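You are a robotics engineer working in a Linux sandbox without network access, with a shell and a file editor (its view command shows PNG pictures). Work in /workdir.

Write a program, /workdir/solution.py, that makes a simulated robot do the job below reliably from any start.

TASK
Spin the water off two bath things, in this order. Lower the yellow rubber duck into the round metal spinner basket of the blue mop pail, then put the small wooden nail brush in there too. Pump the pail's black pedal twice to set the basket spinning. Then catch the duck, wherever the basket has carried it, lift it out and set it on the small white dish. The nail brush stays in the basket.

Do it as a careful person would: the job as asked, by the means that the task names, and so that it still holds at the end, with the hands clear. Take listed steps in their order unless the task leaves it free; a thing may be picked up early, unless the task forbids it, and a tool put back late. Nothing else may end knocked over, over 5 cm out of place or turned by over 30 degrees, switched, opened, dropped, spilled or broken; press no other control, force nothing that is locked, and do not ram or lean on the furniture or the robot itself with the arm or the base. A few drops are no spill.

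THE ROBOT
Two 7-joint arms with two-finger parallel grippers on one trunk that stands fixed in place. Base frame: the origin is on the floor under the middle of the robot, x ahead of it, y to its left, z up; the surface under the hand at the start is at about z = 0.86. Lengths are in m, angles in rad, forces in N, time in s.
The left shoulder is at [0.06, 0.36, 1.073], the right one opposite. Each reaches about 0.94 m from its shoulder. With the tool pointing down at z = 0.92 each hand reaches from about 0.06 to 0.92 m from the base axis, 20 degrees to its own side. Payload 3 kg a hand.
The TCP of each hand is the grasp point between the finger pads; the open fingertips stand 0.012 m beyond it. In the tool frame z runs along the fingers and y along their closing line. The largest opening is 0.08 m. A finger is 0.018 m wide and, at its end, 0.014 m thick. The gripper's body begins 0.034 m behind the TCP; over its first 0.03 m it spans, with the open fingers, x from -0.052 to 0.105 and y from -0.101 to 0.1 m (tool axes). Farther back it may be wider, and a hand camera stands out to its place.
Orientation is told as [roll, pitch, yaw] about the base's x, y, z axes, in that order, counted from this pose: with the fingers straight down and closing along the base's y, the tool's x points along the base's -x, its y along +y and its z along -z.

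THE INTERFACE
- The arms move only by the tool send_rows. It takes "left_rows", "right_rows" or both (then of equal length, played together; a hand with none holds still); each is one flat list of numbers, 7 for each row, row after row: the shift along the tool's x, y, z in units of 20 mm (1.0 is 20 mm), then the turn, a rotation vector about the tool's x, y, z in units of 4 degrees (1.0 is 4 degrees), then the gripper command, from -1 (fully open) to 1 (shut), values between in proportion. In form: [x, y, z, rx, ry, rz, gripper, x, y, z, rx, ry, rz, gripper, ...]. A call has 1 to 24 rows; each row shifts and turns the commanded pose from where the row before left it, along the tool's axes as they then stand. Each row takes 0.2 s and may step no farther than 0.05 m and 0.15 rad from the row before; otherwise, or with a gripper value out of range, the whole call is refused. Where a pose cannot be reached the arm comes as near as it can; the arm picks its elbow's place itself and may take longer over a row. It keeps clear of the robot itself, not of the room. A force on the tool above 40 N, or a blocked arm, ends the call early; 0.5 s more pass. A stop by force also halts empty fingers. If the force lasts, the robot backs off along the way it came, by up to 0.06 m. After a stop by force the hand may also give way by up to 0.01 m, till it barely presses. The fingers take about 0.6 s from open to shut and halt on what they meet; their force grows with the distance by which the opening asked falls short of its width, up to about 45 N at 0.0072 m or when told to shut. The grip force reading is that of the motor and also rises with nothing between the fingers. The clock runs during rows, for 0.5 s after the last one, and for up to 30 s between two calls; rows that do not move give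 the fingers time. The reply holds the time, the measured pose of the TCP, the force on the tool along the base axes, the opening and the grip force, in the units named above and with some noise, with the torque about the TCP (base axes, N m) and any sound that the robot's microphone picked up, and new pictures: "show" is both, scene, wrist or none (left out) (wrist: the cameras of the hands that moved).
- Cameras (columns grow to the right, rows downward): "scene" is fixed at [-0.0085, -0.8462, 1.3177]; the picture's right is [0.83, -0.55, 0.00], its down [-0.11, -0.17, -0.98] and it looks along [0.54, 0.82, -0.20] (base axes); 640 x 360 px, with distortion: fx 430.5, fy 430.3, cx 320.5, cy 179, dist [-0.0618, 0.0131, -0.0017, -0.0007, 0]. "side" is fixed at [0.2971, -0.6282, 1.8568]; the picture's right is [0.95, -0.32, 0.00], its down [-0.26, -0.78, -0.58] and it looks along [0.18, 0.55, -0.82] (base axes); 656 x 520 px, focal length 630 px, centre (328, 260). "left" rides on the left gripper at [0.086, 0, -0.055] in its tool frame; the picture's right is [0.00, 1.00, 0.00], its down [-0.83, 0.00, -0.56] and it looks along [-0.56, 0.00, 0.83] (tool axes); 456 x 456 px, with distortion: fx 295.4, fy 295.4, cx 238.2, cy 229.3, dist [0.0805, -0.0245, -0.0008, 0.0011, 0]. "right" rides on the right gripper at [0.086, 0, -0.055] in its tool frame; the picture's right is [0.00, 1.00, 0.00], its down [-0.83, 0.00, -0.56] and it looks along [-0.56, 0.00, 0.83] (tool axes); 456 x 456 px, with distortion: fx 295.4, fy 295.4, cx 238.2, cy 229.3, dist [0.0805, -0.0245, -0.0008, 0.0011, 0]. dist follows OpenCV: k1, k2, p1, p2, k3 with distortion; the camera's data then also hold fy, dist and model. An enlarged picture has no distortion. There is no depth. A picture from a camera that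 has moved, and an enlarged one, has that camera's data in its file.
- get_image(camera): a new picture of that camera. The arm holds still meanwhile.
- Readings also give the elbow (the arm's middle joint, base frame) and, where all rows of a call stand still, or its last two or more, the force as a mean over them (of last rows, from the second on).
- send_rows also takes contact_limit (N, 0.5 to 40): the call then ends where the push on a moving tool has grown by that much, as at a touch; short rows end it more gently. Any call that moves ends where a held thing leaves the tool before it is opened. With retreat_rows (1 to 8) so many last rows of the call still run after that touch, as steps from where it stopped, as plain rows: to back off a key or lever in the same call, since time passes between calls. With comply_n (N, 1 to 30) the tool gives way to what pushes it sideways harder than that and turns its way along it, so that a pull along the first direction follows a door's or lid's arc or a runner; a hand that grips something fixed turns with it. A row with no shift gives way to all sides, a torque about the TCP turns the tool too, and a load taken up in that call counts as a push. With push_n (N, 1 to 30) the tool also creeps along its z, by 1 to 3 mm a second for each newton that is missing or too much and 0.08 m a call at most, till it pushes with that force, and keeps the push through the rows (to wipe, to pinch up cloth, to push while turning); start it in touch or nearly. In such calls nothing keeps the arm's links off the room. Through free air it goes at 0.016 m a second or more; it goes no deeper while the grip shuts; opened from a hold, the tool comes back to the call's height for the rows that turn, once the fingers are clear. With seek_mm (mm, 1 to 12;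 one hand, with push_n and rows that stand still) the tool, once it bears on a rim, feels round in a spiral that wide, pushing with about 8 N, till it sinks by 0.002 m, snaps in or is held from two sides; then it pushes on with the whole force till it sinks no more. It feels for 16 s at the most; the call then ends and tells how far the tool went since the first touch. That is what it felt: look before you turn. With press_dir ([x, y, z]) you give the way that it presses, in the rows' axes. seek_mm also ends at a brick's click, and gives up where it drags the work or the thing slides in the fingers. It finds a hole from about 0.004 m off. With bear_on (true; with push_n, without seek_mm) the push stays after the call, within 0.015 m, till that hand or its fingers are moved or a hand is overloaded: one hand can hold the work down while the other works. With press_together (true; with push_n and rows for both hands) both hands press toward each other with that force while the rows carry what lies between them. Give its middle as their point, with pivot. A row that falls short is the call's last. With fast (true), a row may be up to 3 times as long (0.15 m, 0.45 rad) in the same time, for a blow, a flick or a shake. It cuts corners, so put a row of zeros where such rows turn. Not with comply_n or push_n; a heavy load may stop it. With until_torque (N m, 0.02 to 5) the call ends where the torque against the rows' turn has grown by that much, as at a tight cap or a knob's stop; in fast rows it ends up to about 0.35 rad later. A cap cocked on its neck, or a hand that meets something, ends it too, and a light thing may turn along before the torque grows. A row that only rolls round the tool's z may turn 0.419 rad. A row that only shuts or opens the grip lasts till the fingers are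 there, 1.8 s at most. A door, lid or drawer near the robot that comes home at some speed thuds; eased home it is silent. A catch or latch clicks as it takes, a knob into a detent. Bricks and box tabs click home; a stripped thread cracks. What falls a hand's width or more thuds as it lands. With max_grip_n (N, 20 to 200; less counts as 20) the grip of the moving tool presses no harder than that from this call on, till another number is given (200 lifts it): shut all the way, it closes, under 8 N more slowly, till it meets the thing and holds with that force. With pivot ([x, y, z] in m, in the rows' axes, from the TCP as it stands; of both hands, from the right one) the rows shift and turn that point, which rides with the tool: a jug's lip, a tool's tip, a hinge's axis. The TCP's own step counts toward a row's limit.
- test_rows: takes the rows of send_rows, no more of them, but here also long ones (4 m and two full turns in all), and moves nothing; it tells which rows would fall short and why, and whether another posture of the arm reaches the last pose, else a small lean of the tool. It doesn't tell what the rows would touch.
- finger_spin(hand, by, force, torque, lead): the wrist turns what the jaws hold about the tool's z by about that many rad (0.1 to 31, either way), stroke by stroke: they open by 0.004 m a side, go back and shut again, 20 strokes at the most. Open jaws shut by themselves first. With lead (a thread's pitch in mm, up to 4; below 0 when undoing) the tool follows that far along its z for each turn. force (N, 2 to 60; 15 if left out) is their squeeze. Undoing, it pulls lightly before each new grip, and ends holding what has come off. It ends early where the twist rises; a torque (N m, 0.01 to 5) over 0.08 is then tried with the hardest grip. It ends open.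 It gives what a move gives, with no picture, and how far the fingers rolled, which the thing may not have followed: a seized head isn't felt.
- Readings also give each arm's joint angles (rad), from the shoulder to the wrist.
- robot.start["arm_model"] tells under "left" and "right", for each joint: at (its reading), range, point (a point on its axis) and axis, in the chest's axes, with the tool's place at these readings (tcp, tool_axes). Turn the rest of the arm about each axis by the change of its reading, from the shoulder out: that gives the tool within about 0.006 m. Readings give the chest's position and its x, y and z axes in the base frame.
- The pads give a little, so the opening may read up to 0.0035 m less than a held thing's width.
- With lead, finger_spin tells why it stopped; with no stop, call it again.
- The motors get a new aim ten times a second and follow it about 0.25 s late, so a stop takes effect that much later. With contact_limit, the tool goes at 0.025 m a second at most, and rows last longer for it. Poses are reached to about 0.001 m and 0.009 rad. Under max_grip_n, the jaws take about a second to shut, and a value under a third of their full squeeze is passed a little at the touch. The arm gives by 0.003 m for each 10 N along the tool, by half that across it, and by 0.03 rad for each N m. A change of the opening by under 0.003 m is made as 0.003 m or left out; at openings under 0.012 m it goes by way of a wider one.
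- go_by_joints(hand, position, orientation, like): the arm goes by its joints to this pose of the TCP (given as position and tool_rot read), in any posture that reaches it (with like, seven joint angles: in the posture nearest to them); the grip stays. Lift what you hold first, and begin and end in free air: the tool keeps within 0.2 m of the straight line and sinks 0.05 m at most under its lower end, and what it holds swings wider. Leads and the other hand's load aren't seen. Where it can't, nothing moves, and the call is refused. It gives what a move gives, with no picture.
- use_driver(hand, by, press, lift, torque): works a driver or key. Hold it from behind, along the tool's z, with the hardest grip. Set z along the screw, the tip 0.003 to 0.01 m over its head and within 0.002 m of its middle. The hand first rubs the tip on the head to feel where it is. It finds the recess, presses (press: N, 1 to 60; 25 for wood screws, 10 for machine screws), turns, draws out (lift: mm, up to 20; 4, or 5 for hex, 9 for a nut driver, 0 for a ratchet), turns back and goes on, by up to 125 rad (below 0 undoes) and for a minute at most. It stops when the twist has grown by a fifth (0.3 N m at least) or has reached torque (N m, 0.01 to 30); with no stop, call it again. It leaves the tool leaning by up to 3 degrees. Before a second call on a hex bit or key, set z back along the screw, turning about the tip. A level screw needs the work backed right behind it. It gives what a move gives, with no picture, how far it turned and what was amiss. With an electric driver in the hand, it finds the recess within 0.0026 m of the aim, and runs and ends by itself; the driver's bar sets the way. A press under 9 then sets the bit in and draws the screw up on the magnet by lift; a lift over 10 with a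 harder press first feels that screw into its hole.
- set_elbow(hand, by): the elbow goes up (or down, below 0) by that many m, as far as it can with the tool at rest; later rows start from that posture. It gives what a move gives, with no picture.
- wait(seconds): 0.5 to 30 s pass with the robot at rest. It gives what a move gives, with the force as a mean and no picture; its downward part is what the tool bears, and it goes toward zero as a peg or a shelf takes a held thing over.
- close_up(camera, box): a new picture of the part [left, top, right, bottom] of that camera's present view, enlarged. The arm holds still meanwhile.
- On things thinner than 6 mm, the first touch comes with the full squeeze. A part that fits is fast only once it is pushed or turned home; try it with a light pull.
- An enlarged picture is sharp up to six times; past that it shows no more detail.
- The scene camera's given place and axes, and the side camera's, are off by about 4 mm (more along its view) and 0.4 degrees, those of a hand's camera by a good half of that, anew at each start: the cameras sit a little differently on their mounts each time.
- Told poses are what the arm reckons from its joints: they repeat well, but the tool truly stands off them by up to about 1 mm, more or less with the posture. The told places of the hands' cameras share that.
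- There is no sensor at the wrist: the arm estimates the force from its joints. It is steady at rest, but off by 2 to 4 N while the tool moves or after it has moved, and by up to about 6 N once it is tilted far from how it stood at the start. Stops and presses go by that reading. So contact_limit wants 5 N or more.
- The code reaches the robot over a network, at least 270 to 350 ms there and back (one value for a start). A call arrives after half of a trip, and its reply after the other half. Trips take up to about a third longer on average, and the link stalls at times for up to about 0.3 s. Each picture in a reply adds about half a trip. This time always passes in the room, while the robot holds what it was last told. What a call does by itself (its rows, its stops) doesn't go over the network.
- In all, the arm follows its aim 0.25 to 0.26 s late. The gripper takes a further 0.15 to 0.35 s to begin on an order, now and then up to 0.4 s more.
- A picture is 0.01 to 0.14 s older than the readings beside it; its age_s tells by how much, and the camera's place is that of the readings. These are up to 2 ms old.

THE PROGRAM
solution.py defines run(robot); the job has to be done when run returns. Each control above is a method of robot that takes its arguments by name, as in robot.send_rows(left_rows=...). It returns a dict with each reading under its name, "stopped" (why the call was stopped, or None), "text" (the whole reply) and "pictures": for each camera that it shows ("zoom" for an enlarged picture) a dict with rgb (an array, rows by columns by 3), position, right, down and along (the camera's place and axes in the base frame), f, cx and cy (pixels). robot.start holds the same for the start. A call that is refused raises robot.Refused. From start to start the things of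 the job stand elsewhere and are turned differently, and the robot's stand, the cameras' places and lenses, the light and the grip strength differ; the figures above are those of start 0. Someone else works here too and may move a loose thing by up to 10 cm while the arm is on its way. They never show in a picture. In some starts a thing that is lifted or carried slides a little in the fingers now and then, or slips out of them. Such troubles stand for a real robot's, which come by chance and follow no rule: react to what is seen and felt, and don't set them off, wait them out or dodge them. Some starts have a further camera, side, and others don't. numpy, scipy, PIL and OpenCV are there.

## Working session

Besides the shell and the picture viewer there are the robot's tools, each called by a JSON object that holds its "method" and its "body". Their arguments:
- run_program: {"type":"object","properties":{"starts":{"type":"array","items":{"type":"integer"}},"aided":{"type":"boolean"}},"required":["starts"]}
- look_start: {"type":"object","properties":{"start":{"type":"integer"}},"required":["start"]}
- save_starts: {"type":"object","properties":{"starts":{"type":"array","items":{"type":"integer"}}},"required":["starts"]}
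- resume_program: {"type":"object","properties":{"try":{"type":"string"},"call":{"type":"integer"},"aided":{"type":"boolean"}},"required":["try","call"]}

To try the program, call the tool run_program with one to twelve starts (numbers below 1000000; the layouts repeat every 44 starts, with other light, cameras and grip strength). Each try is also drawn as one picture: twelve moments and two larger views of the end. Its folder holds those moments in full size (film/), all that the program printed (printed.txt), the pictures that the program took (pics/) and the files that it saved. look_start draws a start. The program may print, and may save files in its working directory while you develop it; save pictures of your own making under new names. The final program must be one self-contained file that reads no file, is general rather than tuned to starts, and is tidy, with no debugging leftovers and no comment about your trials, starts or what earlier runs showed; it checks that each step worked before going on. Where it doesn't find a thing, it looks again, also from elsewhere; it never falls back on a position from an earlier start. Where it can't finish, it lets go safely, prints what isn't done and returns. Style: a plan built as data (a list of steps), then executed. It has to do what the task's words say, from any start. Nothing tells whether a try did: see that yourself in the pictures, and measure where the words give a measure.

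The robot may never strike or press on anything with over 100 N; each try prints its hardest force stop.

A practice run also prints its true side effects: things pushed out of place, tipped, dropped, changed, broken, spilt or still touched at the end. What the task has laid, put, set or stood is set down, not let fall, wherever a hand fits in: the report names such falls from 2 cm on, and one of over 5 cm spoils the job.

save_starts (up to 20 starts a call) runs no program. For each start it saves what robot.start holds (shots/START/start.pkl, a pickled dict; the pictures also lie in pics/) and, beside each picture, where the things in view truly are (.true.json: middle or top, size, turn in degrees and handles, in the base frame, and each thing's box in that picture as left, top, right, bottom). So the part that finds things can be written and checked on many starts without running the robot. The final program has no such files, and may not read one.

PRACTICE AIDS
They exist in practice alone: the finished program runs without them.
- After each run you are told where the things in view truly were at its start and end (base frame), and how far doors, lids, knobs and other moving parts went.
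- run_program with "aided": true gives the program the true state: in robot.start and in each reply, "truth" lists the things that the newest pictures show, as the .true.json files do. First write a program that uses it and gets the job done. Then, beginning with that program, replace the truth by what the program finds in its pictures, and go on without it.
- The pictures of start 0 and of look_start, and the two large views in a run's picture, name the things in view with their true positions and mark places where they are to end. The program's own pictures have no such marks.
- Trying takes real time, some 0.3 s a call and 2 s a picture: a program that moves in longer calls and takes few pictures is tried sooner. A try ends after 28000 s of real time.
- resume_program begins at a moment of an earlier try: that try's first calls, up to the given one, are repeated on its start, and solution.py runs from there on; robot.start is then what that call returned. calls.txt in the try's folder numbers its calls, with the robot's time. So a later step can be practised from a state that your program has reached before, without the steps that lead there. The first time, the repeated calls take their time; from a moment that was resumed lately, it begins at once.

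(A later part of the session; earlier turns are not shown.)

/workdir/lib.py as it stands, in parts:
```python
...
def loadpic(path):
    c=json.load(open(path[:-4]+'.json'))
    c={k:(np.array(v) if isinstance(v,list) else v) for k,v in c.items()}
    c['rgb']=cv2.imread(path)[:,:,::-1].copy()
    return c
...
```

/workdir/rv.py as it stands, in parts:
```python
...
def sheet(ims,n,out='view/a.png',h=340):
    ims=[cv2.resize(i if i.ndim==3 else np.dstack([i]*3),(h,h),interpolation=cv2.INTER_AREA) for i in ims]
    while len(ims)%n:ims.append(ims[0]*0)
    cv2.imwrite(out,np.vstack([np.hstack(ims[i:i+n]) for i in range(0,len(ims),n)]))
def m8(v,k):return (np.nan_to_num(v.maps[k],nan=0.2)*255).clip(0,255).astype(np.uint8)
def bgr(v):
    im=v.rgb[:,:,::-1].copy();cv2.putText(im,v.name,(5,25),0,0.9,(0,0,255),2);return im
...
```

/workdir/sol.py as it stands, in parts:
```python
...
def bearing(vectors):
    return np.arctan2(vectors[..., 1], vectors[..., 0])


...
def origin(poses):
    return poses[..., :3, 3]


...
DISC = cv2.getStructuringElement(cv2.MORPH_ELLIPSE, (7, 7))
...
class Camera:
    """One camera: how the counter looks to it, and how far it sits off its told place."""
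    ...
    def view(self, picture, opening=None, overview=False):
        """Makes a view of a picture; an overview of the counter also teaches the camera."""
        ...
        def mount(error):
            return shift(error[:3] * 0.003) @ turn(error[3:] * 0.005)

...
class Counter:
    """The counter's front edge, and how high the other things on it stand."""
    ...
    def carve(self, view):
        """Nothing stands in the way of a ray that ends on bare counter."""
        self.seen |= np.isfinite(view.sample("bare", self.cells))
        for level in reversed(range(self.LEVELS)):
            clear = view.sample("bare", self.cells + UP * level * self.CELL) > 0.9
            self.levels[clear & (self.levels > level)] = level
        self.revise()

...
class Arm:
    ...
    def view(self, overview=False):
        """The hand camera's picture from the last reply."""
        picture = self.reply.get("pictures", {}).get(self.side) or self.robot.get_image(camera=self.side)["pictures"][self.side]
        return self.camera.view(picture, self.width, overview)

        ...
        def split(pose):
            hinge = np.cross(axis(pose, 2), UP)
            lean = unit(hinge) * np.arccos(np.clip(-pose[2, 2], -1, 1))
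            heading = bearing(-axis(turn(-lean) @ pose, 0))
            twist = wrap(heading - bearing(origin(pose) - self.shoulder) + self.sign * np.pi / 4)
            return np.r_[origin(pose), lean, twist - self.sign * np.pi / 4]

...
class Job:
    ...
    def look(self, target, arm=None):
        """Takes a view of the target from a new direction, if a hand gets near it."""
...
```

```bash
cd /workdir && head -30 runs/019_start6/printed.txt | cut -c1-200; echo; head -130 runs/019_start3/printed.txt | cut -c1-230
```

```text
   0.0 #0  search 0.53 pail (0.729 -0.198 0.860) yaw -1 up 1.00 ERR -1.1 1.7 4 views 0.2s
   0.0 #0  look [ 0.73 -0.2   0.98] right c0.8 (0.731 -0.199 1.190) head -30 lean 0.12 span 0.70 tw -1.6 op 0.080
   5.2 #1   swivel -22 left [-0.204, -0.679, -0.393, 2.183, -0.246, 1.599, 0.265] [-1.0, 0.9, 0.5]
   7.8 #2  search 0.35 pail (0.728 -0.207 0.860) yaw -0 up 1.00 ERR -1.6 -6.8 1 views 0.0s
   7.8 #2  look [ 0.73 -0.21  0.98] right c0.3 (0.729 -0.205 1.190) head 75 lean 0.12 span 0.69 tw 0.3 op 0.080
  12.6 #3  look [ 0.73 -0.2   0.98] right c0.2 (0.727 -0.198 1.190) head 165 lean 0.12 span 0.66 tw 1.9 op 0.080
  16.9 #4  search 0.49 pail (0.722 -0.196 0.860) yaw 0 up 1.00 ERR -8.2 4.0 1 views 0.0s
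  16.9 #4  look [ 0.72 -0.2   0.98] right c0.8 (0.720 -0.196 1.190) head -165 lean 0.12 span 0.65 tw 2.4 op 0.080
  19.4 #5 NOTE pail (0.720 -0.197 0.860) yaw 1 up 1.00 ERR -10.3 2.5 score 0.45 edge 0 0.160
  19.4 #5  search 0.63 dish (0.653 0.265 0.860) yaw 0 up 1.00 ERR 4.5 0.2 4 views 0.2s
  19.4 #5  look [0.65 0.27 0.88] left c0.7 (0.629 0.272 1.190) head -15 lean 0.12 span 0.61 tw 0.7 op 0.080
  36.9 #9  search 0.83 dish (0.653 0.265 0.860) yaw -0 up 1.00 ERR 4.0 0.4 1 views 0.0s
  36.9 #9  look [0.65 0.27 0.88] left c0.3 (0.660 0.290 1.190) head -105 lean 0.12 span 0.60 tw -1.0 op 0.080
  41.3 #10 NOTE dish (0.649 0.265 0.860) yaw -1 up 1.00 ERR -0.0 0.2 score 0.74 edge 0 0.160
  41.3 #10  search 0.59 brush (0.734 -0.011 0.877) yaw -0 up 1.00 ERR 2.7 1.0 0.0 yaw -3 tilt 0 4 views 1.4s
  41.3 #10  look [ 0.73 -0.01  0.88] left c0.7 (0.696 0.054 1.190) head -60 lean 0.03 span 0.69 tw 0.2 op 0.080
  46.3 #11  search 0.62 brush (0.733 -0.010 0.877) yaw 3 up 1.00 ERR 2.0 1.6 -0.0 yaw -0 tilt 0 1 views 0.4s
  46.3 #11  look [ 0.73 -0.01  0.88] left c0.8 (0.712 -0.010 1.190) head 180 lean 0.27 span 0.68 tw -1.8 op 0.080
  51.7 #12 NOTE brush (0.732 -0.010 0.877) yaw -177 up 1.00 ERR 1.2 1.6 -0.0 yaw -0 tilt 0 score 0.73 edge 0 0.160
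done: find the things
  51.7 #12  search 0.37 duck (0.633 0.039 0.860) yaw -93 up 1.00 ERR 1.9 2.2 -0.5 yaw 2 tilt 0 4 views 4.0s
  51.7 #12  look [0.63 0.04 0.88] left c0.0 (0.658 0.039 1.190) head 180 lean 0.12 span 0.65 tw -1.9 op 0.080
  58.2 #13  search 0.00 none 1 views 0.0s
  58.2 #13  look [0.63 0.04 0.88] left c1.2 (0.429 0.157 1.190) head -30 lean 0.41 span 0.38 tw 0.8 op 0.080
  65.4 #15  search 0.08 duck (0.441 -0.088 0.894) yaw 105 up -0.00 ERR -153.3 -114.7 -4.0 yaw -160 tilt 0 1 views 0.6s
  65.4 #15  look [ 0.72 -0.2   0.98] left cinf (0.753 -0.197 1.190) head -0 lean 0.27 span 0.91 tw 1.5 op 0.080
  65.4 #15  look [ 0.72 -0.2   0.98] left cinf (0.753 -0.197 1.190) head -0 lean 0.27 span 0.91 tw 1.5 op 0.080
  65.4 #15  look [ 0.72 -0.2   0.98] left cinf (0.753 -0.197 1.190) head -0 lean 0.27 span 0.91 tw 1.5 op 0.080
  65.4 #15  look [ 0.72 -0.2   0.98] left cinf (0.753 -0.197 1.190) head -0 lean 0.27 span 0.91 tw 1.5 op 0.080
  65.4 #15  look [ 0.72 -0.2   0.98] left cinf (0.753 -0.197 1.190) head -0 lean 0.27 span 0.91 tw 1.5 op 0.080

   0.0 #0  search 0.70 pail (0.727 -0.152 0.860) yaw -1 up 1.00 ERR -3.4 -2.5 4 views 0.2s
   0.0 #0  look [ 0.73 -0.15  0.98] right c0.8 (0.728 -0.154 1.190) head -45 lean 0.12 span 0.70 tw -1.9 op 0.080
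   4.9 #1   swivel -21 left [-0.248, -0.668, -0.365, 2.187, -0.223, 1.59, 0.244] [-0.4, -1.4, -0.4]
   7.9 #2  search 0.80 pail (0.732 -0.150 0.860) yaw -0 up 1.00 ERR 2.1 -0.2 1 views 0.0s
   7.9 #2  look [ 0.73 -0.15  0.98] right c0.4 (0.732 -0.148 1.190) head 90 lean 0.12 span 0.70 tw 0.5 op 0.080
  13.4 #3 NOTE pail (0.730 -0.150 0.860) yaw 0 up 1.00 ERR 0.1 -0.2 score 0.77 edge 1 0.161
  13.4 #3  search 0.79 dish (0.726 0.406 0.860) yaw -0 up 1.00 ERR -5.1 -3.8 4 views 0.2s
  13.4 #3  look [0.73 0.41 0.88] left c0.6 (0.701 0.406 1.190) head -0 lean 0.12 span 0.67 tw 0.7 op 0.080
  24.9 #6  search 0.87 dish (0.732 0.408 0.860) yaw 0 up 1.00 ERR 0.9 -1.5 1 views 0.0s
  24.9 #6  look [0.73 0.41 0.88] left c0.3 (0.732 0.434 1.190) head -90 lean 0.12 span 0.67 tw -0.9 op 0.080
  29.2 #7 NOTE dish (0.732 0.409 0.860) yaw 0 up 1.00 ERR 0.8 -1.3 score 0.84 edge 0 0.160
  29.2 #7  search 0.71 brush (0.634 0.256 0.877) yaw 48 up 1.00 ERR 0.2 -1.2 -0.0 yaw 1 tilt 0 4 views 1.2s
  29.2 #7  look [0.63 0.26 0.88] left c0.0 (0.641 0.280 1.190) head -105 lean 0.12 span 0.59 tw -0.9 op 0.080
  33.3 #8  search 0.75 brush (0.634 0.256 0.877) yaw -134 up 1.00 ERR 0.1 -0.8 0.0 yaw -1 tilt 0 1 views 0.3s
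  33.3 #8  look [0.63 0.26 0.88] left c0.2 (0.659 0.250 1.190) head 165 lean 0.12 span 0.59 tw -2.4 op 0.080
  37.7 #9 NOTE brush (0.635 0.256 0.877) yaw -134 up 1.00 ERR 0.6 -0.6 -0.0 yaw -1 tilt 0 score 0.76 edge 0 0.160
done: find the things
  37.7 #9  search 0.57 duck (0.730 0.172 0.860) yaw -84 up 1.00 ERR 0.2 -2.2 -0.5 yaw 6 tilt 0 4 views 4.2s
  37.7 #9  look [0.73 0.17 0.88] left c0.1 (0.755 0.165 1.190) head 165 lean 0.12 span 0.68 tw -2.3 op 0.080
  44.7 #10  search 0.54 duck (0.730 0.173 0.860) yaw -92 up 1.00 ERR 0.1 -1.3 -0.5 yaw -2 tilt 0 1 views 0.3s
  44.7 #10  look [0.73 0.17 0.88] left c0.3 (0.737 0.197 1.190) head -105 lean 0.12 span 0.69 tw -0.8 op 0.080
  49.2 #11 NOTE duck (0.730 0.173 0.860) yaw -91 up 1.00 ERR 0.3 -1.1 -0.5 yaw -1 tilt 0 score 0.58 edge 1 0.161
  49.2 #11 MOVE ('duck', 'pail') left c0.3 (0.730 0.157 0.917) head 74 lean 0.15 span 0.61 tw 2.3 op 0.072 aside False held [-0.023  0.004  0.054] 0.4s
  67.4 #14   swivel 14 left [0.557, 0.578, -0.387, 1.504, 0.4, 1.141, 1.332] [-0.8, 0.0, 0.9]
  67.4 #14  lower to 0.070 left -0.0001
  67.4 #14  track 0.47 duck (0.729 0.173 0.860) yaw -89 up 1.00 ERR -0.6 -0.8 -0.5 yaw 1 tilt 0
  71.4 #15   swivel 15 left [0.548, 0.66, -0.354, 1.557, 0.436, 0.998, 1.299] [-0.6, -0.4, 1.2]
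  71.4 #15  lower to 0.000 left -0.0002
  71.4 #15  track 0.44 duck (0.729 0.173 0.860) yaw -89 up 1.00 ERR -1.2 -1.2 -0.5 yaw 1 tilt 0
  75.0 #16  fingers (0.0,) 0.042 18.2
  77.2 #17  in hand 0.46 duck (0.729 0.173 0.886) yaw -90 up 1.00 ERR 0.0 -1.3 0.1 yaw -0 tilt 0 held [-0.0218  0.0044  0.0542]
  80.2 #18  setting left c2.2 (0.701 -0.133 1.040) head 150 lean 0.30 span 0.68 tw -2.2 op 0.058 aside False thing [-0.036  0.016  0.121]
  90.1 #20  in hand 0.44 duck (0.712 -0.147 1.131) yaw -14 up 0.94 ERR -0.9 -0.1 -1.9 yaw -1 tilt 20 held [-0.0235  0.0044  0.0568]
  90.1 #20  track 0.86 pail (0.729 -0.151 0.860) yaw 0 up 1.00 ERR -1.5 -1.3
  90.1 #20  setting left c1.8 (0.701 -0.133 1.043) head 150 lean 0.30 span 0.68 tw -2.2 op 0.058 aside False thing [-0.037  0.016  0.122]
  97.8 #22   swivel -11 left [0.527, 0.747, 0.22, 1.086, -0.222, 1.031, -2.916] [-0.2, -0.1, 0.9]
  97.8 #22  lower to 0.020 left 0.0001
  99.8 #23   swivel -10 left [0.522, 0.742, 0.22, 1.15, -0.229, 0.974, -2.906] [-1.1, 0.8, 0.6]
  99.8 #23  lower to -0.001 left -0.0005
 102.0 #24  fingers (0.0577,) 0.0576 0.0
 105.8 #26  look [ 0.73 -0.15  0.98] right c0.8 (0.700 -0.158 1.190) head 15 lean 0.03 span 0.66 tw -0.8 op 0.080
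 123.6 #30  search 0.80 pail (0.730 -0.149 0.860) yaw 1 up 1.00 ERR 0.0 1.0 1 views 0.1s
 123.6 #30  look [ 0.73 -0.15  0.98] right c0.3 (0.729 -0.147 1.190) head 120 lean 0.12 span 0.69 tw 1.0 op 0.080
 128.4 #31   swivel 21 right [-0.005, 0.557, 0.553, 1.052, -0.407, 1.593, -1.628] [0.5, -0.4, 0.2]
 128.4 #31 NOTE pail (0.734 -0.158 0.860) yaw 0 up 1.00 ERR 3.9 -7.6 score 0.38 edge 1 0.165
 128.4 #31  search 0.25 duck (0.702 -0.139 0.978) yaw -14 up 1.00 ERR 4.6 -3.9 -0.5 yaw 9 tilt 0 2 views 0.6s
 128.4 #31  look [ 0.73 -0.16  0.98] right c0.3 (0.732 -0.158 1.190) head -150 lean 0.12 span 0.67 tw 2.6 op 0.080
 134.0 #32   swivel 26 right [-0.283, 0.522, 0.813, 1.225, -0.365, 1.417, -3.192] [1.0, 0.1, 1.6]
 134.0 #32  search 0.50 pail (0.734 -0.141 0.860) yaw -0 up 1.00 ERR 3.9 9.2 1 views 0.1s
 134.0 #32  look [ 0.73 -0.14  0.98] right c1.0 (0.734 -0.143 1.190) head -75 lean 0.12 span 0.70 tw -2.4 op 0.080
 145.1 #34 NOTE pail (0.726 -0.144 0.860) yaw 1 up 1.00 ERR -3.6 6.4 score 0.38 edge 1 0.158
 145.1 #34  search 0.33 duck (0.694 -0.137 0.978) yaw -15 up 1.00 ERR -3.3 -2.1 -0.5 yaw 8 tilt 0 2 views 0.5s
 145.1 #34 NOTE duck (0.694 -0.137 0.978) yaw -15 up 1.00 ERR -3.1 -1.7 -0.5 yaw 8 tilt 0 score 0.33 edge 1 0.158
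done: lower the duck into the basket
 145.1 #34  look [0.63 0.26 0.88] left c0.6 (0.610 0.263 1.190) head -15 lean 0.12 span 0.60 tw 0.7 op 0.080
 156.4 #36  search 0.78 brush (0.635 0.256 0.877) yaw -133 up 1.00 ERR 1.1 -0.8 0.0 yaw 0 tilt 0 1 views 0.4s
 156.4 #36  look [0.64 0.26 0.88] left c0.3 (0.642 0.281 1.190) head -105 lean 0.12 span 0.59 tw -0.9 op 0.080
 161.3 #37 NOTE brush (0.635 0.256 0.877) yaw -133 up 1.00 ERR 0.8 -0.8 0.0 yaw 0 tilt 0 score 0.83 edge 1 0.158
 161.3 #37 MOVE ('brush', 'pail') right c1.9 (0.618 0.238 0.893) head 92 lean 0.30 span 0.69 tw 0.1 op 0.080 aside False held [-0.018 -0.007  0.022] 13.5s
 202.0 #42   swivel 2 right [0.731, 0.913, 0.084, 1.016, 0.18, 1.018, -0.911] [1.8, -0.9, 0.4]
 202.0 #42  lower to 0.070 left 0.0003
 202.0 #42  track 0.31 brush (0.641 0.257 0.877) yaw -130 up 1.00 ERR 7.5 0.1 -0.0 yaw 3 tilt 0
 206.1 #43   swivel 3 right [0.723, 1.028, 0.094, 0.99, 0.178, 0.932, -0.937] [-0.3, 1.0, 1.2]
 206.1 #43  lower to 0.000 left 0.0002
 206.1 #43  track 0.17 brush (0.659 0.238 0.877) yaw -133 up 1.00 ERR 24.8 -18.6 -0.0 yaw -0 tilt 0
put the brush into the basket: the brush is no longer where it was; trying again
 209.5 #44  look [0.64 0.26 0.88] right c0.6 (0.605 0.120 1.190) head 75 lean 0.21 span 0.68 tw -0.2 op 0.080
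 211.8 #45  search 0.68 brush (0.638 0.260 0.877) yaw 47 up -1.00 ERR 4.2 3.5 0.0 yaw -0 tilt 0 1 views 0.1s
 211.8 #45  look [0.64 0.26 0.88] left c1.1 (0.663 0.254 1.190) head 165 lean 0.12 span 0.59 tw -2.4 op 0.080
 219.6 #47   swivel 24 right [-0.155, -0.691, -0.424, 2.185, -0.264, 1.604, 0.283] [1.4, -0.2, -0.2]
 232.5 #50 NOTE brush (0.635 0.255 0.877) yaw -134 up 1.00 ERR 1.2 -2.1 -0.0 yaw -1 tilt 0 score 0.65 edge -2 0.171
 232.5 #50 MOVE ('brush', 'pail') right c1.9 (0.618 0.237 0.893) head 91 lean 0.30 span 0.69 tw 0.1 op 0.080 aside False held [-0.018 -0.007  0.022] 13.2s
 267.8 #55   off right [ 2.9 -1.   0.8] 0.003 span 0.703 tw 0.03 [0.791, 0.709, -0.037, 0.871, 0.281, 1.141, -0.913] [1.4, 2.8, 1.8]
 277.9 #56   swivel -5 right [0.805, 0.915, -0.047, 1.009, 0.298, 1.031, -0.944] [0.4, 0.9, 0.9]
 277.9 #56  lower to 0.070 left -0.0002
 277.9 #56  track 0.61 brush (0.638 0.253 0.877) yaw -132 up 1.00 ERR 4.1 -3.7 -0.0 yaw 1 tilt 0
 281.9 #57   swivel -4 right [0.794, 0.998, -0.026, 1.037, 0.302, 0.922, -0.974] [-0.8, 1.5, 0.7]
 281.9 #57  lower to 0.000 left 0.0000
 281.9 #57  track 0.34 brush (0.640 0.250 0.877) yaw -137 up 1.00 ERR 6.3 -6.9 -0.0 yaw -4 tilt 0
 285.4 #58  fingers (0.0,) 0.0367 22.6
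 287.6 #59  in hand 0.32 brush (0.627 0.268 0.898) yaw -99 up 1.00 ERR -1.7 -6.1 -3.2 yaw 6 tilt 0 held [-0.0267 -0.0068  0.0292]
 291.0 #60  setting right c6.9 (0.758 -0.155 1.050) head -60 lean 0.15 span 0.67 tw -2.1 op 0.053 aside False thing [ 0.037 -0.034  0.157]
 300.1 #62   swivel -22 right [0.492, 0.658, -0.457, 0.857, 0.421, 1.681, 1.208] [2.0, -0.4, 1.7]
 300.1 #62  in hand 0.46 brush (0.753 -0.174 1.160) yaw 109 up 0.88 ERR -1.9 4.9 1.8 yaw 6 tilt 26 held [-0.0271 -0.0071  0.0269]
 300.1 #62  track 0.84 pail (0.727 -0.151 0.860) yaw 2 up 1.00 ERR -3.3 -0.6
 300.1 #62  setting right c1.1 (0.646 -0.423 0.898) head -0 lean 0.30 span 0.44 tw -0.7 op 0.053 aside True thing [-0.046 -0.286  0.02 ]
 316.3 #64   swivel -11 right [0.461, 0.298, -0.543, 2.264, 0.48, 0.356, -0.471] [-0.2, 1.0, 0.1]
 316.3 #64  lower to 0.020 left -0.0000
 318.3 #65   swivel -12 right [0.414, 0.346, -0.48, 2.257, 0.557, 0.318, -0.529] [1.2, -1.3, -0.1]
 318.3 #65  lower to -0.001 left -0.0005
 320.5 #66  fingers (0.052700000000000004,) 0.0527 0.1
 325.7 #68  look [ 0.68 -0.43  0.88] right c0.0 (0.655 -0.430 1.190) head -0 lean 0.12 span 0.63 tw -0.7 op 0.080
 327.8 #69  search 0.69 brush (0.685 -0.435 0.877) yaw 166 up 1.00 ERR -0.9 -3.5 0.0 yaw 1 tilt 0 1 views 0.4s
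 327.8 #69  look [ 0.69 -0.44  0.88] right c0.3 (0.685 -0.461 1.190) head 90 lean 0.12 span 0.63 tw 1.0 op 0.080
 332.5 #70 NOTE brush (0.687 -0.433 0.877) yaw -15 up 1.00 ERR 0.9 -1.2 0.0 yaw 0 tilt 0 score 0.69 edge 1 0.158
 332.5 #70 MOVE ('brush', 'pail') right c1.1 (0.663 -0.427 0.893) head 135 lean 0.15 span 0.50 tw 1.7 op 0.074 aside False held [ 0.022 -0.005  0.019] 21.3s
 366.5 #72   STOP stopped in row 10 (right hand): the force on the tool changed by as much as was asked; the commanded pose now 
 366.5 #72   off right [-0.5 -1.  20. ] 0.010 span 0.501 tw 1.68 [0.361, 0.243, -0.483, 2.061, 0.037, 0.75, -2.501] [0.2, 0.5, 2.3]
 366.5 #72   swivel -7 right [0.361, 0.243, -0.483, 2.061, 0.037, 0.75, -2.501] [0.2, 0.5, 2.3]
 366.5 #72  lower to 0.070 left 0.0200
put the brush into the basket: the hand met something on its way to the brush; trying again
 369.3 #73  look [ 0.69 -0.43  0.88] right c0.2 (0.712 -0.433 1.190) head 180 lean 0.12 span 0.63 tw 2.5 op 0.080
 372.0 #74  search 0.60 brush (0.684 -0.433 0.877) yaw 165 up -1.00 ERR -2.4 -1.1 0.0 yaw 0 tilt 0 1 views 0.3s
 372.0 #74  look [ 0.68 -0.43  0.88] right c0.7 (0.684 -0.408 1.190) head -90 lean 0.12 span 0.63 tw -2.3 op 0.080
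 382.6 #76 NOTE brush (0.686 -0.433 0.877) yaw 166 up 1.00 ERR 0.4 -0.9 -0.0 yaw 1 tilt 0 score 0.61 edge 1 0.150
 382.6 #76 MOVE ('brush', 'pail') right c1.0 (0.662 -0.427 0.893) head 136 lean 0.15 span 0.49 tw 1.7 op 0.074 aside False held [ 0.022 -0.005  0.019] 23.7s
 425.6 #79   STOP stopped in row 10 (right hand): the force on the tool changed by as much as was asked; the commanded pose now 
 425.6 #79   off right [ 0.1 -1.2 19.7] 0.008 span 0.501 tw 1.68 [0.476, 0.257, -0.602, 2.068, 0.082, 0.737, -2.531] [-1.1, -0.7, 4.0]
 425.6 #79   swivel -9 right [0.476, 0.257, -0.602, 2.068, 0.082, 0.737, -2.531] [-1.1, -0.7, 4.0]
 425.6 #79  lower to 0.070 left 0.0197
put the brush into the basket: the hand met something on its way to the brush; trying again
 428.4 #80  look [ 0.69 -0.43  0.88] right c0.4 (0.661 -0.433 1.190) head -0 lean 0.12 span 0.64 tw -0.7 op 0.080
 433.9 #81  search 0.69 brush (0.687 -0.433 0.877) yaw -15 up 1.00 ERR 1.0 -1.0 0.0 yaw 0 tilt 0 1 views 0.5s
 433.9 #81  look [ 0.69 -0.43  0.88] right c0.3 (0.687 -0.458 1.190) head 90 lean 0.12 span 0.63 tw 1.0 op 0.080
 438.9 #82 NOTE brush (0.687 -0.433 0.877) yaw 165 up 1.00 ERR 1.2 -1.2 0.0 yaw 0 tilt 0 score 0.71 edge 1 0.150
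 438.9 #82 MOVE ('brush', 'pail') right c1.0 (0.663 -0.427 0.893) head 135 lean 0.15 span 0.50 tw 1.7 op 0.074 aside False held [ 0.022 -0.005  0.019] 26.5s
 478.3 #84   STOP stopped in row 10 (right hand): the force on the tool changed by as much as was asked; the commanded pose now 
 478.3 #84   off right [-0.7 -2.1 20.5] 0.002 span 0.502 tw 1.67 [0.419, 0.25, -0.545, 2.061, 0.049, 0.749, -2.499] [-0.2, -0.6, 2.7]
 478.3 #84   swivel -8 right [0.419, 0.25, -0.545, 2.061, 0.049, 0.749, -2.499] [-0.2, -0.6, 2.7]
 478.3 #84  lower to 0.070 left 0.0205
put the brush into the basket: the hand met something on its way to the brush; trying again
 481.1 #85  look [ 0.69 -0.43  0.88] right c0.2 (0.712 -0.433 1.190) head 180 lean 0.12 span 0.63 tw 2.5 op 0.080
 483.8 #86  search 0.63 brush (0.683 -0.433 0.877) yaw 166 up -1.00 ERR -2.8 -0.9 0.0 yaw 1 tilt 0 1 views 0.4s
 483.8 #86  look [ 0.68 -0.43  0.88] right c0.7 (0.683 -0.408 1.190) head -90 lean 0.12 span 0.63 tw -2.3 op 0.080
 494.7 #88   swivel -23 right [0.726, 0.37, -1.044, 1.464, 0.442, 1.529, 1.25] [0.5, -2.1, 2.3]
 494.7 #88 NOTE brush (0.686 -0.433 0.877) yaw 166 up 1.00 ERR 0.4 -0.8 -0.0 yaw 1 tilt 0 score 0.62 edge 1 0.150
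 494.7 #88 MOVE ('brush', 'pail') right c1.0 (0.662 -0.427 0.893) head 136 lean 0.15 span 0.49 tw 1.7 op 0.074 aside False held [ 0.022 -0.005  0.019] 26.3s
 540.4 #91   STOP stopped in row 10 (right hand): the force on the tool changed by as much as was asked; the commanded pose now 
 540.4 #91   off right [-1.  -3.1 19.8] 0.012 span 0.501 tw 1.69 [0.524, 0.262, -0.654, 2.073, 0.103, 0.731, -2.555] [-2.4, -0.9, 5.1]
 540.4 #91   swivel -10 right [0.524, 0.262, -0.654, 2.073, 0.103, 0.731, -2.555] [-2.4, -0.9, 5.1]
```

View /workdir/runs/019_start6/film.png

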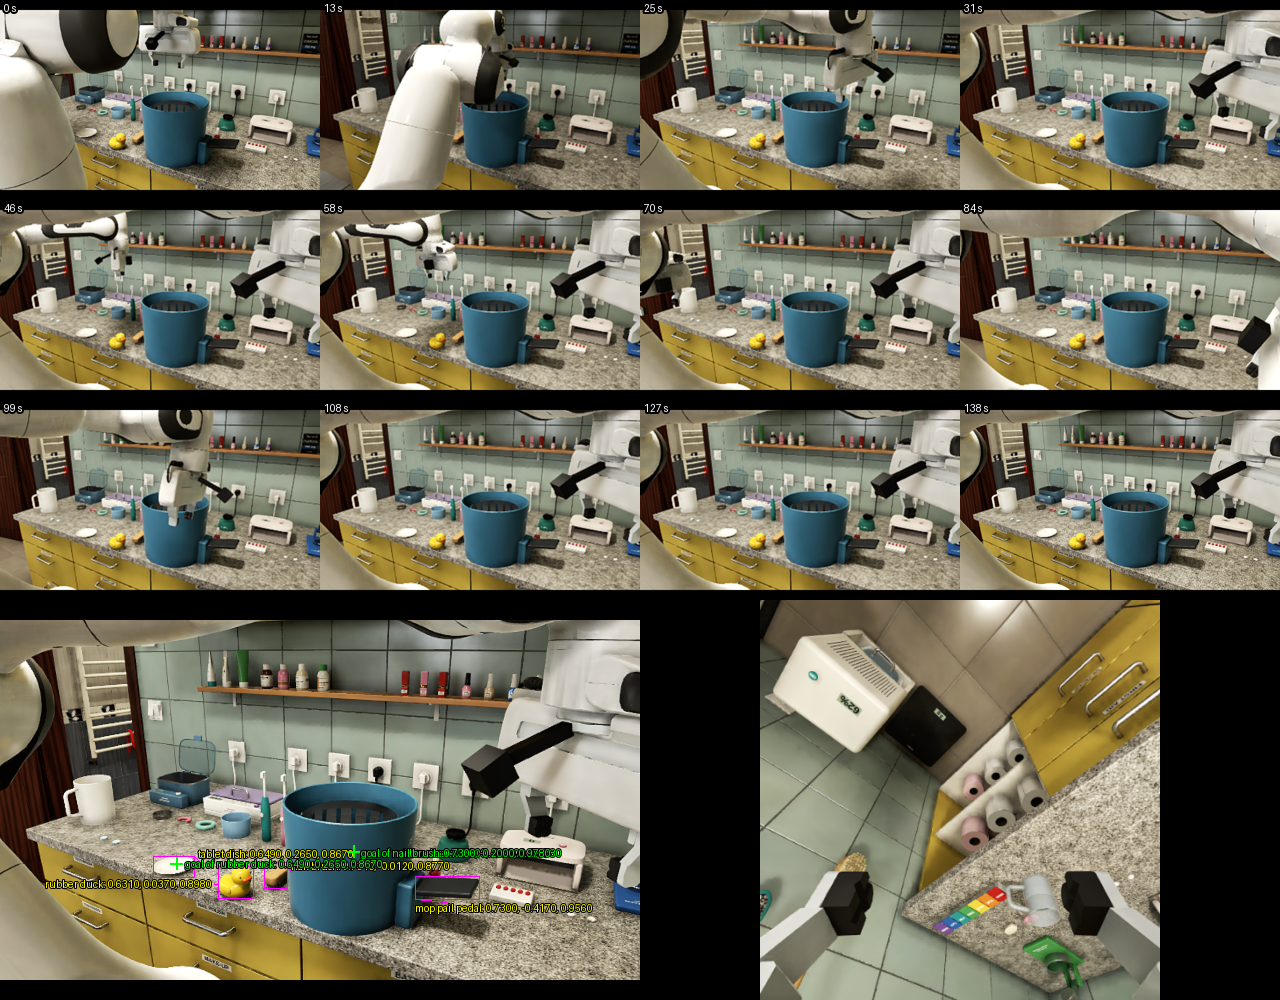

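View /workdir/runs/019_start3/film.png

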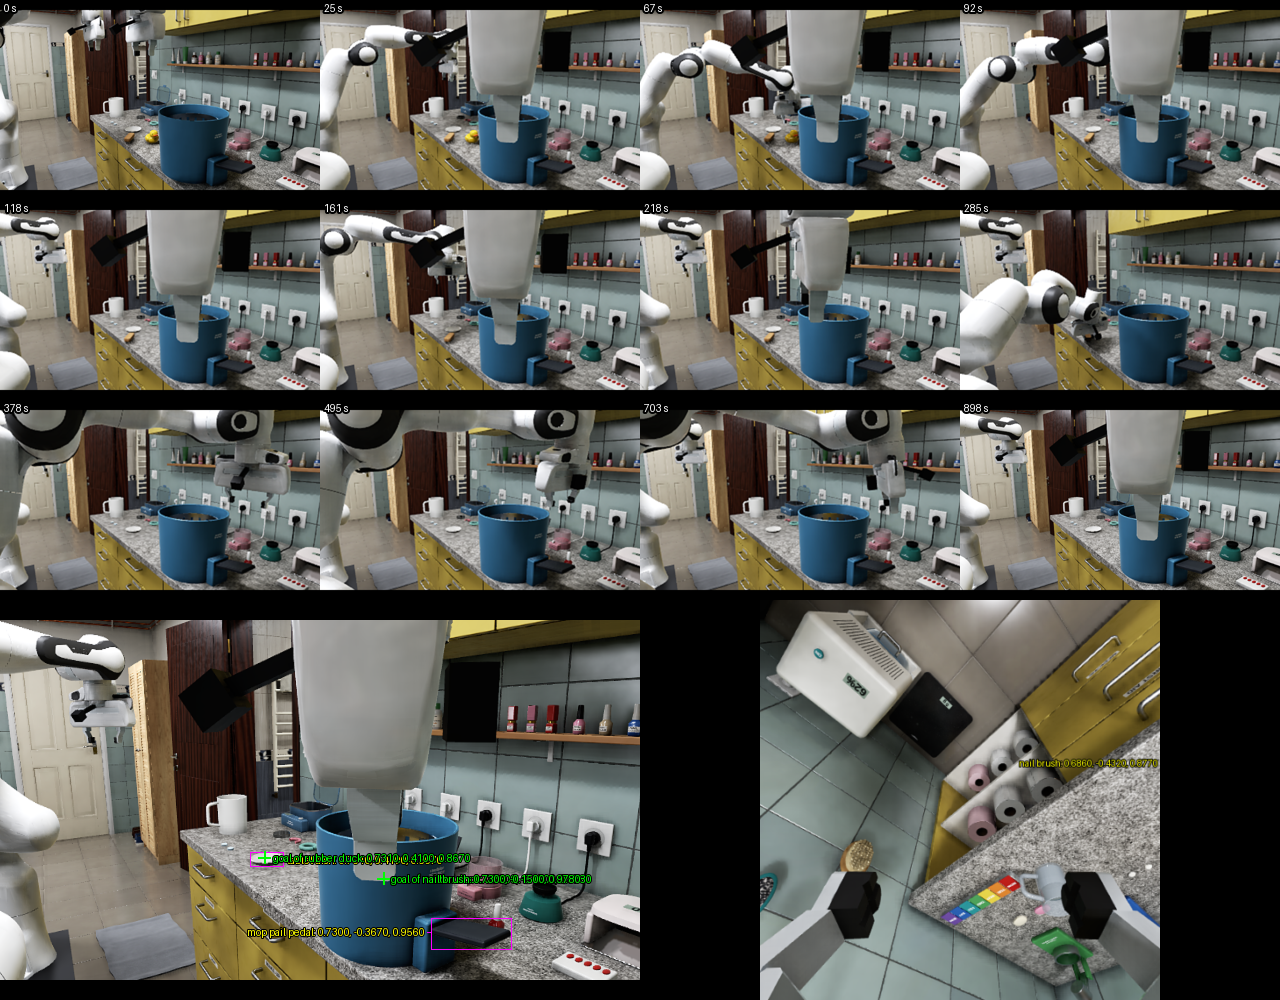

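```bash
cd /workdir && ls runs/019_start6/pics/*.png | xargs -n1 basename | tr '\n' ' '; cat > t21.py <<'EOF'
"""replay overview looks of a run: calibration, look, counter edge"""
import rv,lib,glob,sys
from sol import *
run=sys.argv[1];nums=[int(x) for x in sys.argv[2:]]
cs={s:Camera() for s in('left','right')};c=Counter();ims=[]
files=[f'{run}/pics/000_left.png',f'{run}/pics/000_right.png']+[glob.glob(f'{run}/pics/{n:03d}_*.png')[0] for n in nums]
for f in files:
    side='left' if 'left' in f else 'right';p=lib.loadpic(f);cam=cs[side];n0=len(cam.matches)
    v=cam.view(p,0.08,True);v.rgb=p['rgb'];v.name=f.split('/')[-1][:5];c.carve(v)
    print(v.name,'look',cam.looks[-1].round(2),'matches',[len(m[1]) for m in cam.matches[n0:]],'mount',(origin(cam.mount)*1e3).round(1),(Rotation.from_matrix(cam.mount[:3,:3]).as_rotvec()*1e3).round(1),'edge %.0f %.2f'%(np.degrees(bearing(c.inward)),c.edge))
    ims+=[rv.bgr(v),rv.m8(v,'bare')]
ims.append((c.levels*28).astype(np.uint8)[::-1,::-1])
rv.sheet(ims,8,h=195)
EOF
python3 t21.py runs/019_start6 $(ls runs/019_start6/pics/*.png | xargs -n1 basename | cut -c1-3 | grep -v 000 | sed 's/^0*//' | head -12)
```

```text
000_left.png 000_right.png 000_scene.png 000_side.png 003_right.png 004_right.png 006_right.png 007_right.png 014_left.png 016_left.png 017_left.png 019_left.png 021_left.png 025_left.png 026_left.png 031_right.png 035_right.png 038_right.png 041_left.png 044_right.png 047_left.png 048_left.png 000_l look [1.5160e+02 1.4520e+02 1.2427e+02 8.0000e-02] matches [] mount [0. 0. 0.] [0. 0. 0.] edge 0 0.60
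000_r look [1.4869e+02 1.3732e+02 1.1572e+02 5.0000e-02] matches [] mount [0. 0. 0.] [0. 0. 0.] edge 0 0.59
003_r look [1.0895e+02 1.0223e+02 8.0480e+01 3.0000e-02] matches [23] mount [  1.4   3.7 -14.6] [10.  -4.9 -1.4] edge 0 0.59
004_r look [1.4131e+02 1.3446e+02 1.1581e+02 3.0000e-02] matches [] mount [  1.4   3.7 -14.6] [10.  -4.9 -1.4] edge 0 0.59
006_r look [7.562e+01 6.842e+01 5.098e+01 2.000e-02] matches [] mount [  1.4   3.7 -14.6] [10.  -4.9 -1.4] edge 0 0.59
007_r look [6.416e+01 6.121e+01 5.233e+01 3.000e-02] matches [12] mount [-3.  12.6  9.9] [8.8 0.9 8.5] edge 0 0.59
014_l look [1.2910e+02 1.2201e+02 1.0144e+02 1.1000e-01] matches [129] mount [ 4.2  4.6 -0.9] [-0.5 -9.1  4.8] edge 0 0.59
016_l look [1.5044e+02 1.4298e+02 1.2148e+02 1.1000e-01] matches [37, 250] mount [ 0.7 -0.4 -3.5] [-3.8 -2.3  1.2] edge 0 0.59
017_l look [108.96  99.19  77.83   0.12] matches [46, 79, 49] mount [ 0.4 -0.4 -3.2] [-3.6 -1.7  1. ] edge 0 0.59
019_l look [100.49  91.88  71.42   0.12] matches [31, 123, 286, 162] mount [ 0.2 -0.9 -3. ] [-4.2 -1.4  1.7] edge 0 0.59
021_l look [1.1011e+02 1.0190e+02 8.1150e+01 1.0000e-01] matches [17, 99, 151, 121, 370] mount [ 0.  -0.7 -2.9] [-3.9 -1.1  1.6] edge 0 0.59
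025_l look [1.6732e+02 1.6085e+02 1.4044e+02 7.0000e-02] matches [100, 57, 10, 18, 38, 26] mount [-0.  -0.7 -2.8] [-3.9 -1.   2. ] edge 0 0.58
026_l look [6.399e+01 6.304e+01 5.765e+01 2.000e-02] matches [] mount [-0.  -0.7 -2.8] [-3.9 -1.   2. ] edge 0 0.58
031_r look [1.4463e+02 1.3011e+02 9.8650e+01 1.0000e-02] matches [] mount [-3.  12.6  9.9] [8.8 0.9 8.5] edge 0 0.58
```

View /workdir/view/a.png

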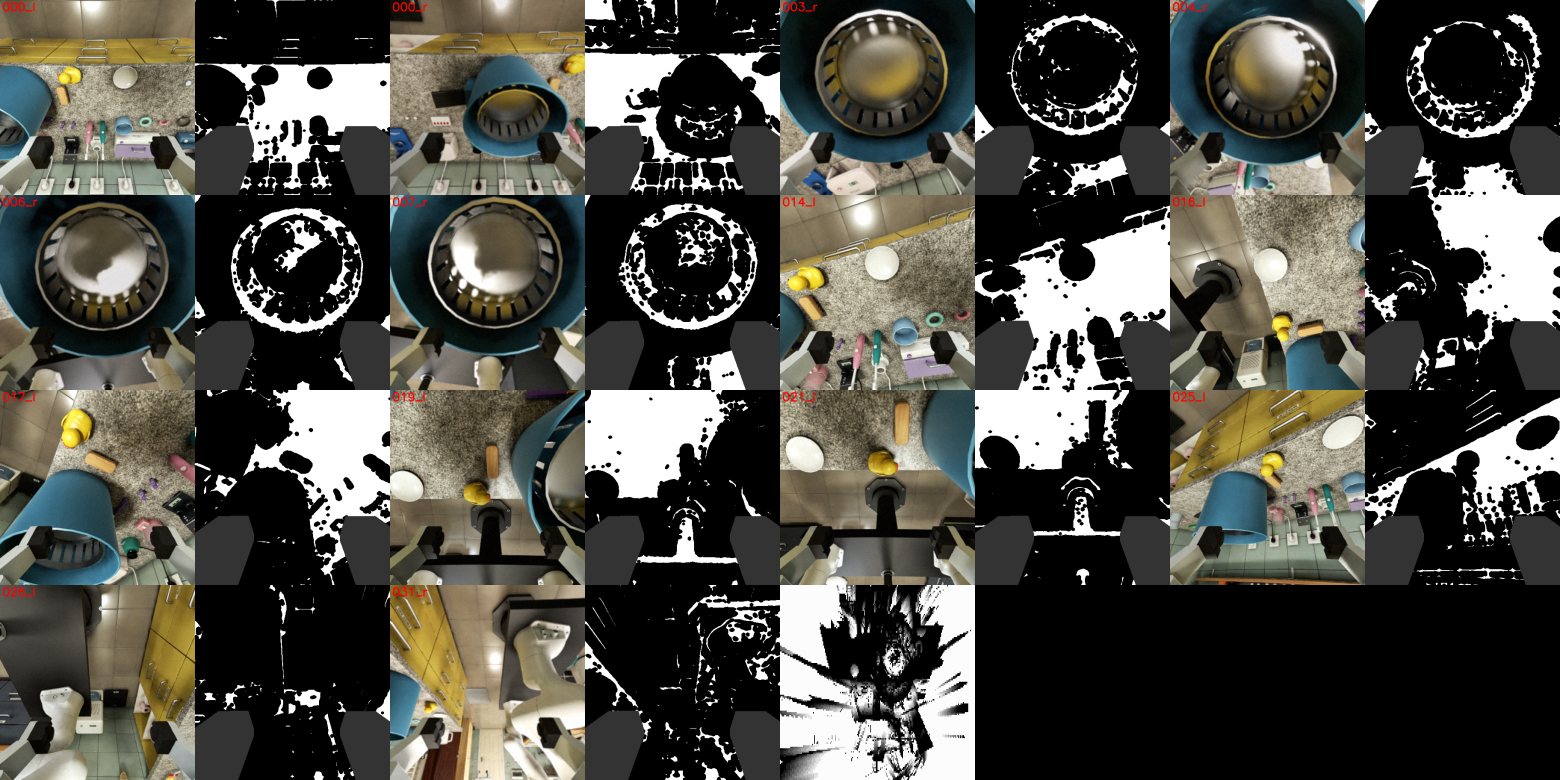

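```bash
cd /workdir && cat > t22.py <<'EOF'
import rv,lib,glob,sys
from sol import *
def corner(rgb):
    g=np.log(cv2.GaussianBlur(rgb.mean(axis=2),(0,0),0.8)+25)
    return np.sqrt(np.maximum(cv2.cornerMinEigenVal(g,5,ksize=3),0))
def look2(rgb):
    smooth=cv2.blur(rgb,(9,9));sp=cv2.blur(corner(rgb),(5,5));low=cv2.erode(sp,DISC,iterations=3)
    dull=(smooth.min(axis=2)>=0.55*smooth.max(axis=2))&(smooth.mean(axis=2)>30)
    ch=dull&(low>=np.percentile(low[dull],80))
    return np.r_[np.median(smooth[ch],axis=0),np.median(sp[ch])]
def bare(rgb,look,th=0.4,n=2):
    b=(cv2.blur(rgb,(7,7))+2)/look[:3].astype(np.float32)
    sat=1-b.min(axis=2)/b.max(axis=2)
    m=((cv2.blur(corner(rgb),(3,3))>th*look[3])&(sat<0.25)&(b.mean(axis=2)>0.25)).astype(np.uint8)
    m=cv2.medianBlur(m,5)
    return cv2.erode(cv2.morphologyEx(m,cv2.MORPH_OPEN,DISC,iterations=n),DISC)
if __name__=='__main__':
    run=sys.argv[1];nums=[int(x) for x in sys.argv[2:]]
    files=[f'{run}/pics/000_left.png',f'{run}/pics/000_right.png']+[glob.glob(f'{run}/pics/{n:03d}_*.png')[0] for n in nums]
    L={'left':[],'right':[]};ims=[]
    for f in files:
        side='left' if 'left' in f else 'right';rgb=lib.loadpic(f)['rgb'].astype(np.float32);L[side].append(look2(rgb));lk=max(L[side],key=lambda l:l[3])
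        print(f[-13:],L[side][-1].round(4))
        im=rgb[:,:,::-1].astype(np.uint8).copy();b=bare(rgb,lk)>0;im[b]=im[b]*0.5+np.array([0,127,0])
        ims+=[im,(corner(rgb)/lk[3]*160).clip(0,255).astype(np.uint8)]
    rv.sheet(ims,6,h=260)
EOF
python3 t22.py runs/019_start6 3 4 6 7 14 16 17 19 21 25
```

```text
/000_left.png [1.434691e+02 1.366420e+02 1.164321e+02 5.890000e-02]
000_right.png [1.398642e+02 1.287037e+02 1.077901e+02 4.220000e-02]
003_right.png [1.287716e+02 1.196358e+02 1.021852e+02 3.850000e-02]
004_right.png [1.324506e+02 1.259691e+02 1.081543e+02 3.120000e-02]
006_right.png [5.95000e+01 5.87346e+01 5.03333e+01 2.94000e-02]
007_right.png [5.49383e+01 5.23210e+01 4.34568e+01 2.69000e-02]
/014_left.png [1.203951e+02 1.131605e+02 9.267900e+01 7.250000e-02]
/016_left.png [1.424321e+02 1.347037e+02 1.141235e+02 7.160000e-02]
/017_left.png [1.064938e+02 9.644440e+01 7.591360e+01 7.640000e-02]
/019_left.png [9.77160e+01 8.92222e+01 6.89506e+01 7.66000e-02]
/021_left.png [1.096420e+02 1.014074e+02 8.077780e+01 7.340000e-02]
/025_left.png [1.636173e+02 1.569136e+02 1.366914e+02 5.390000e-02]
```

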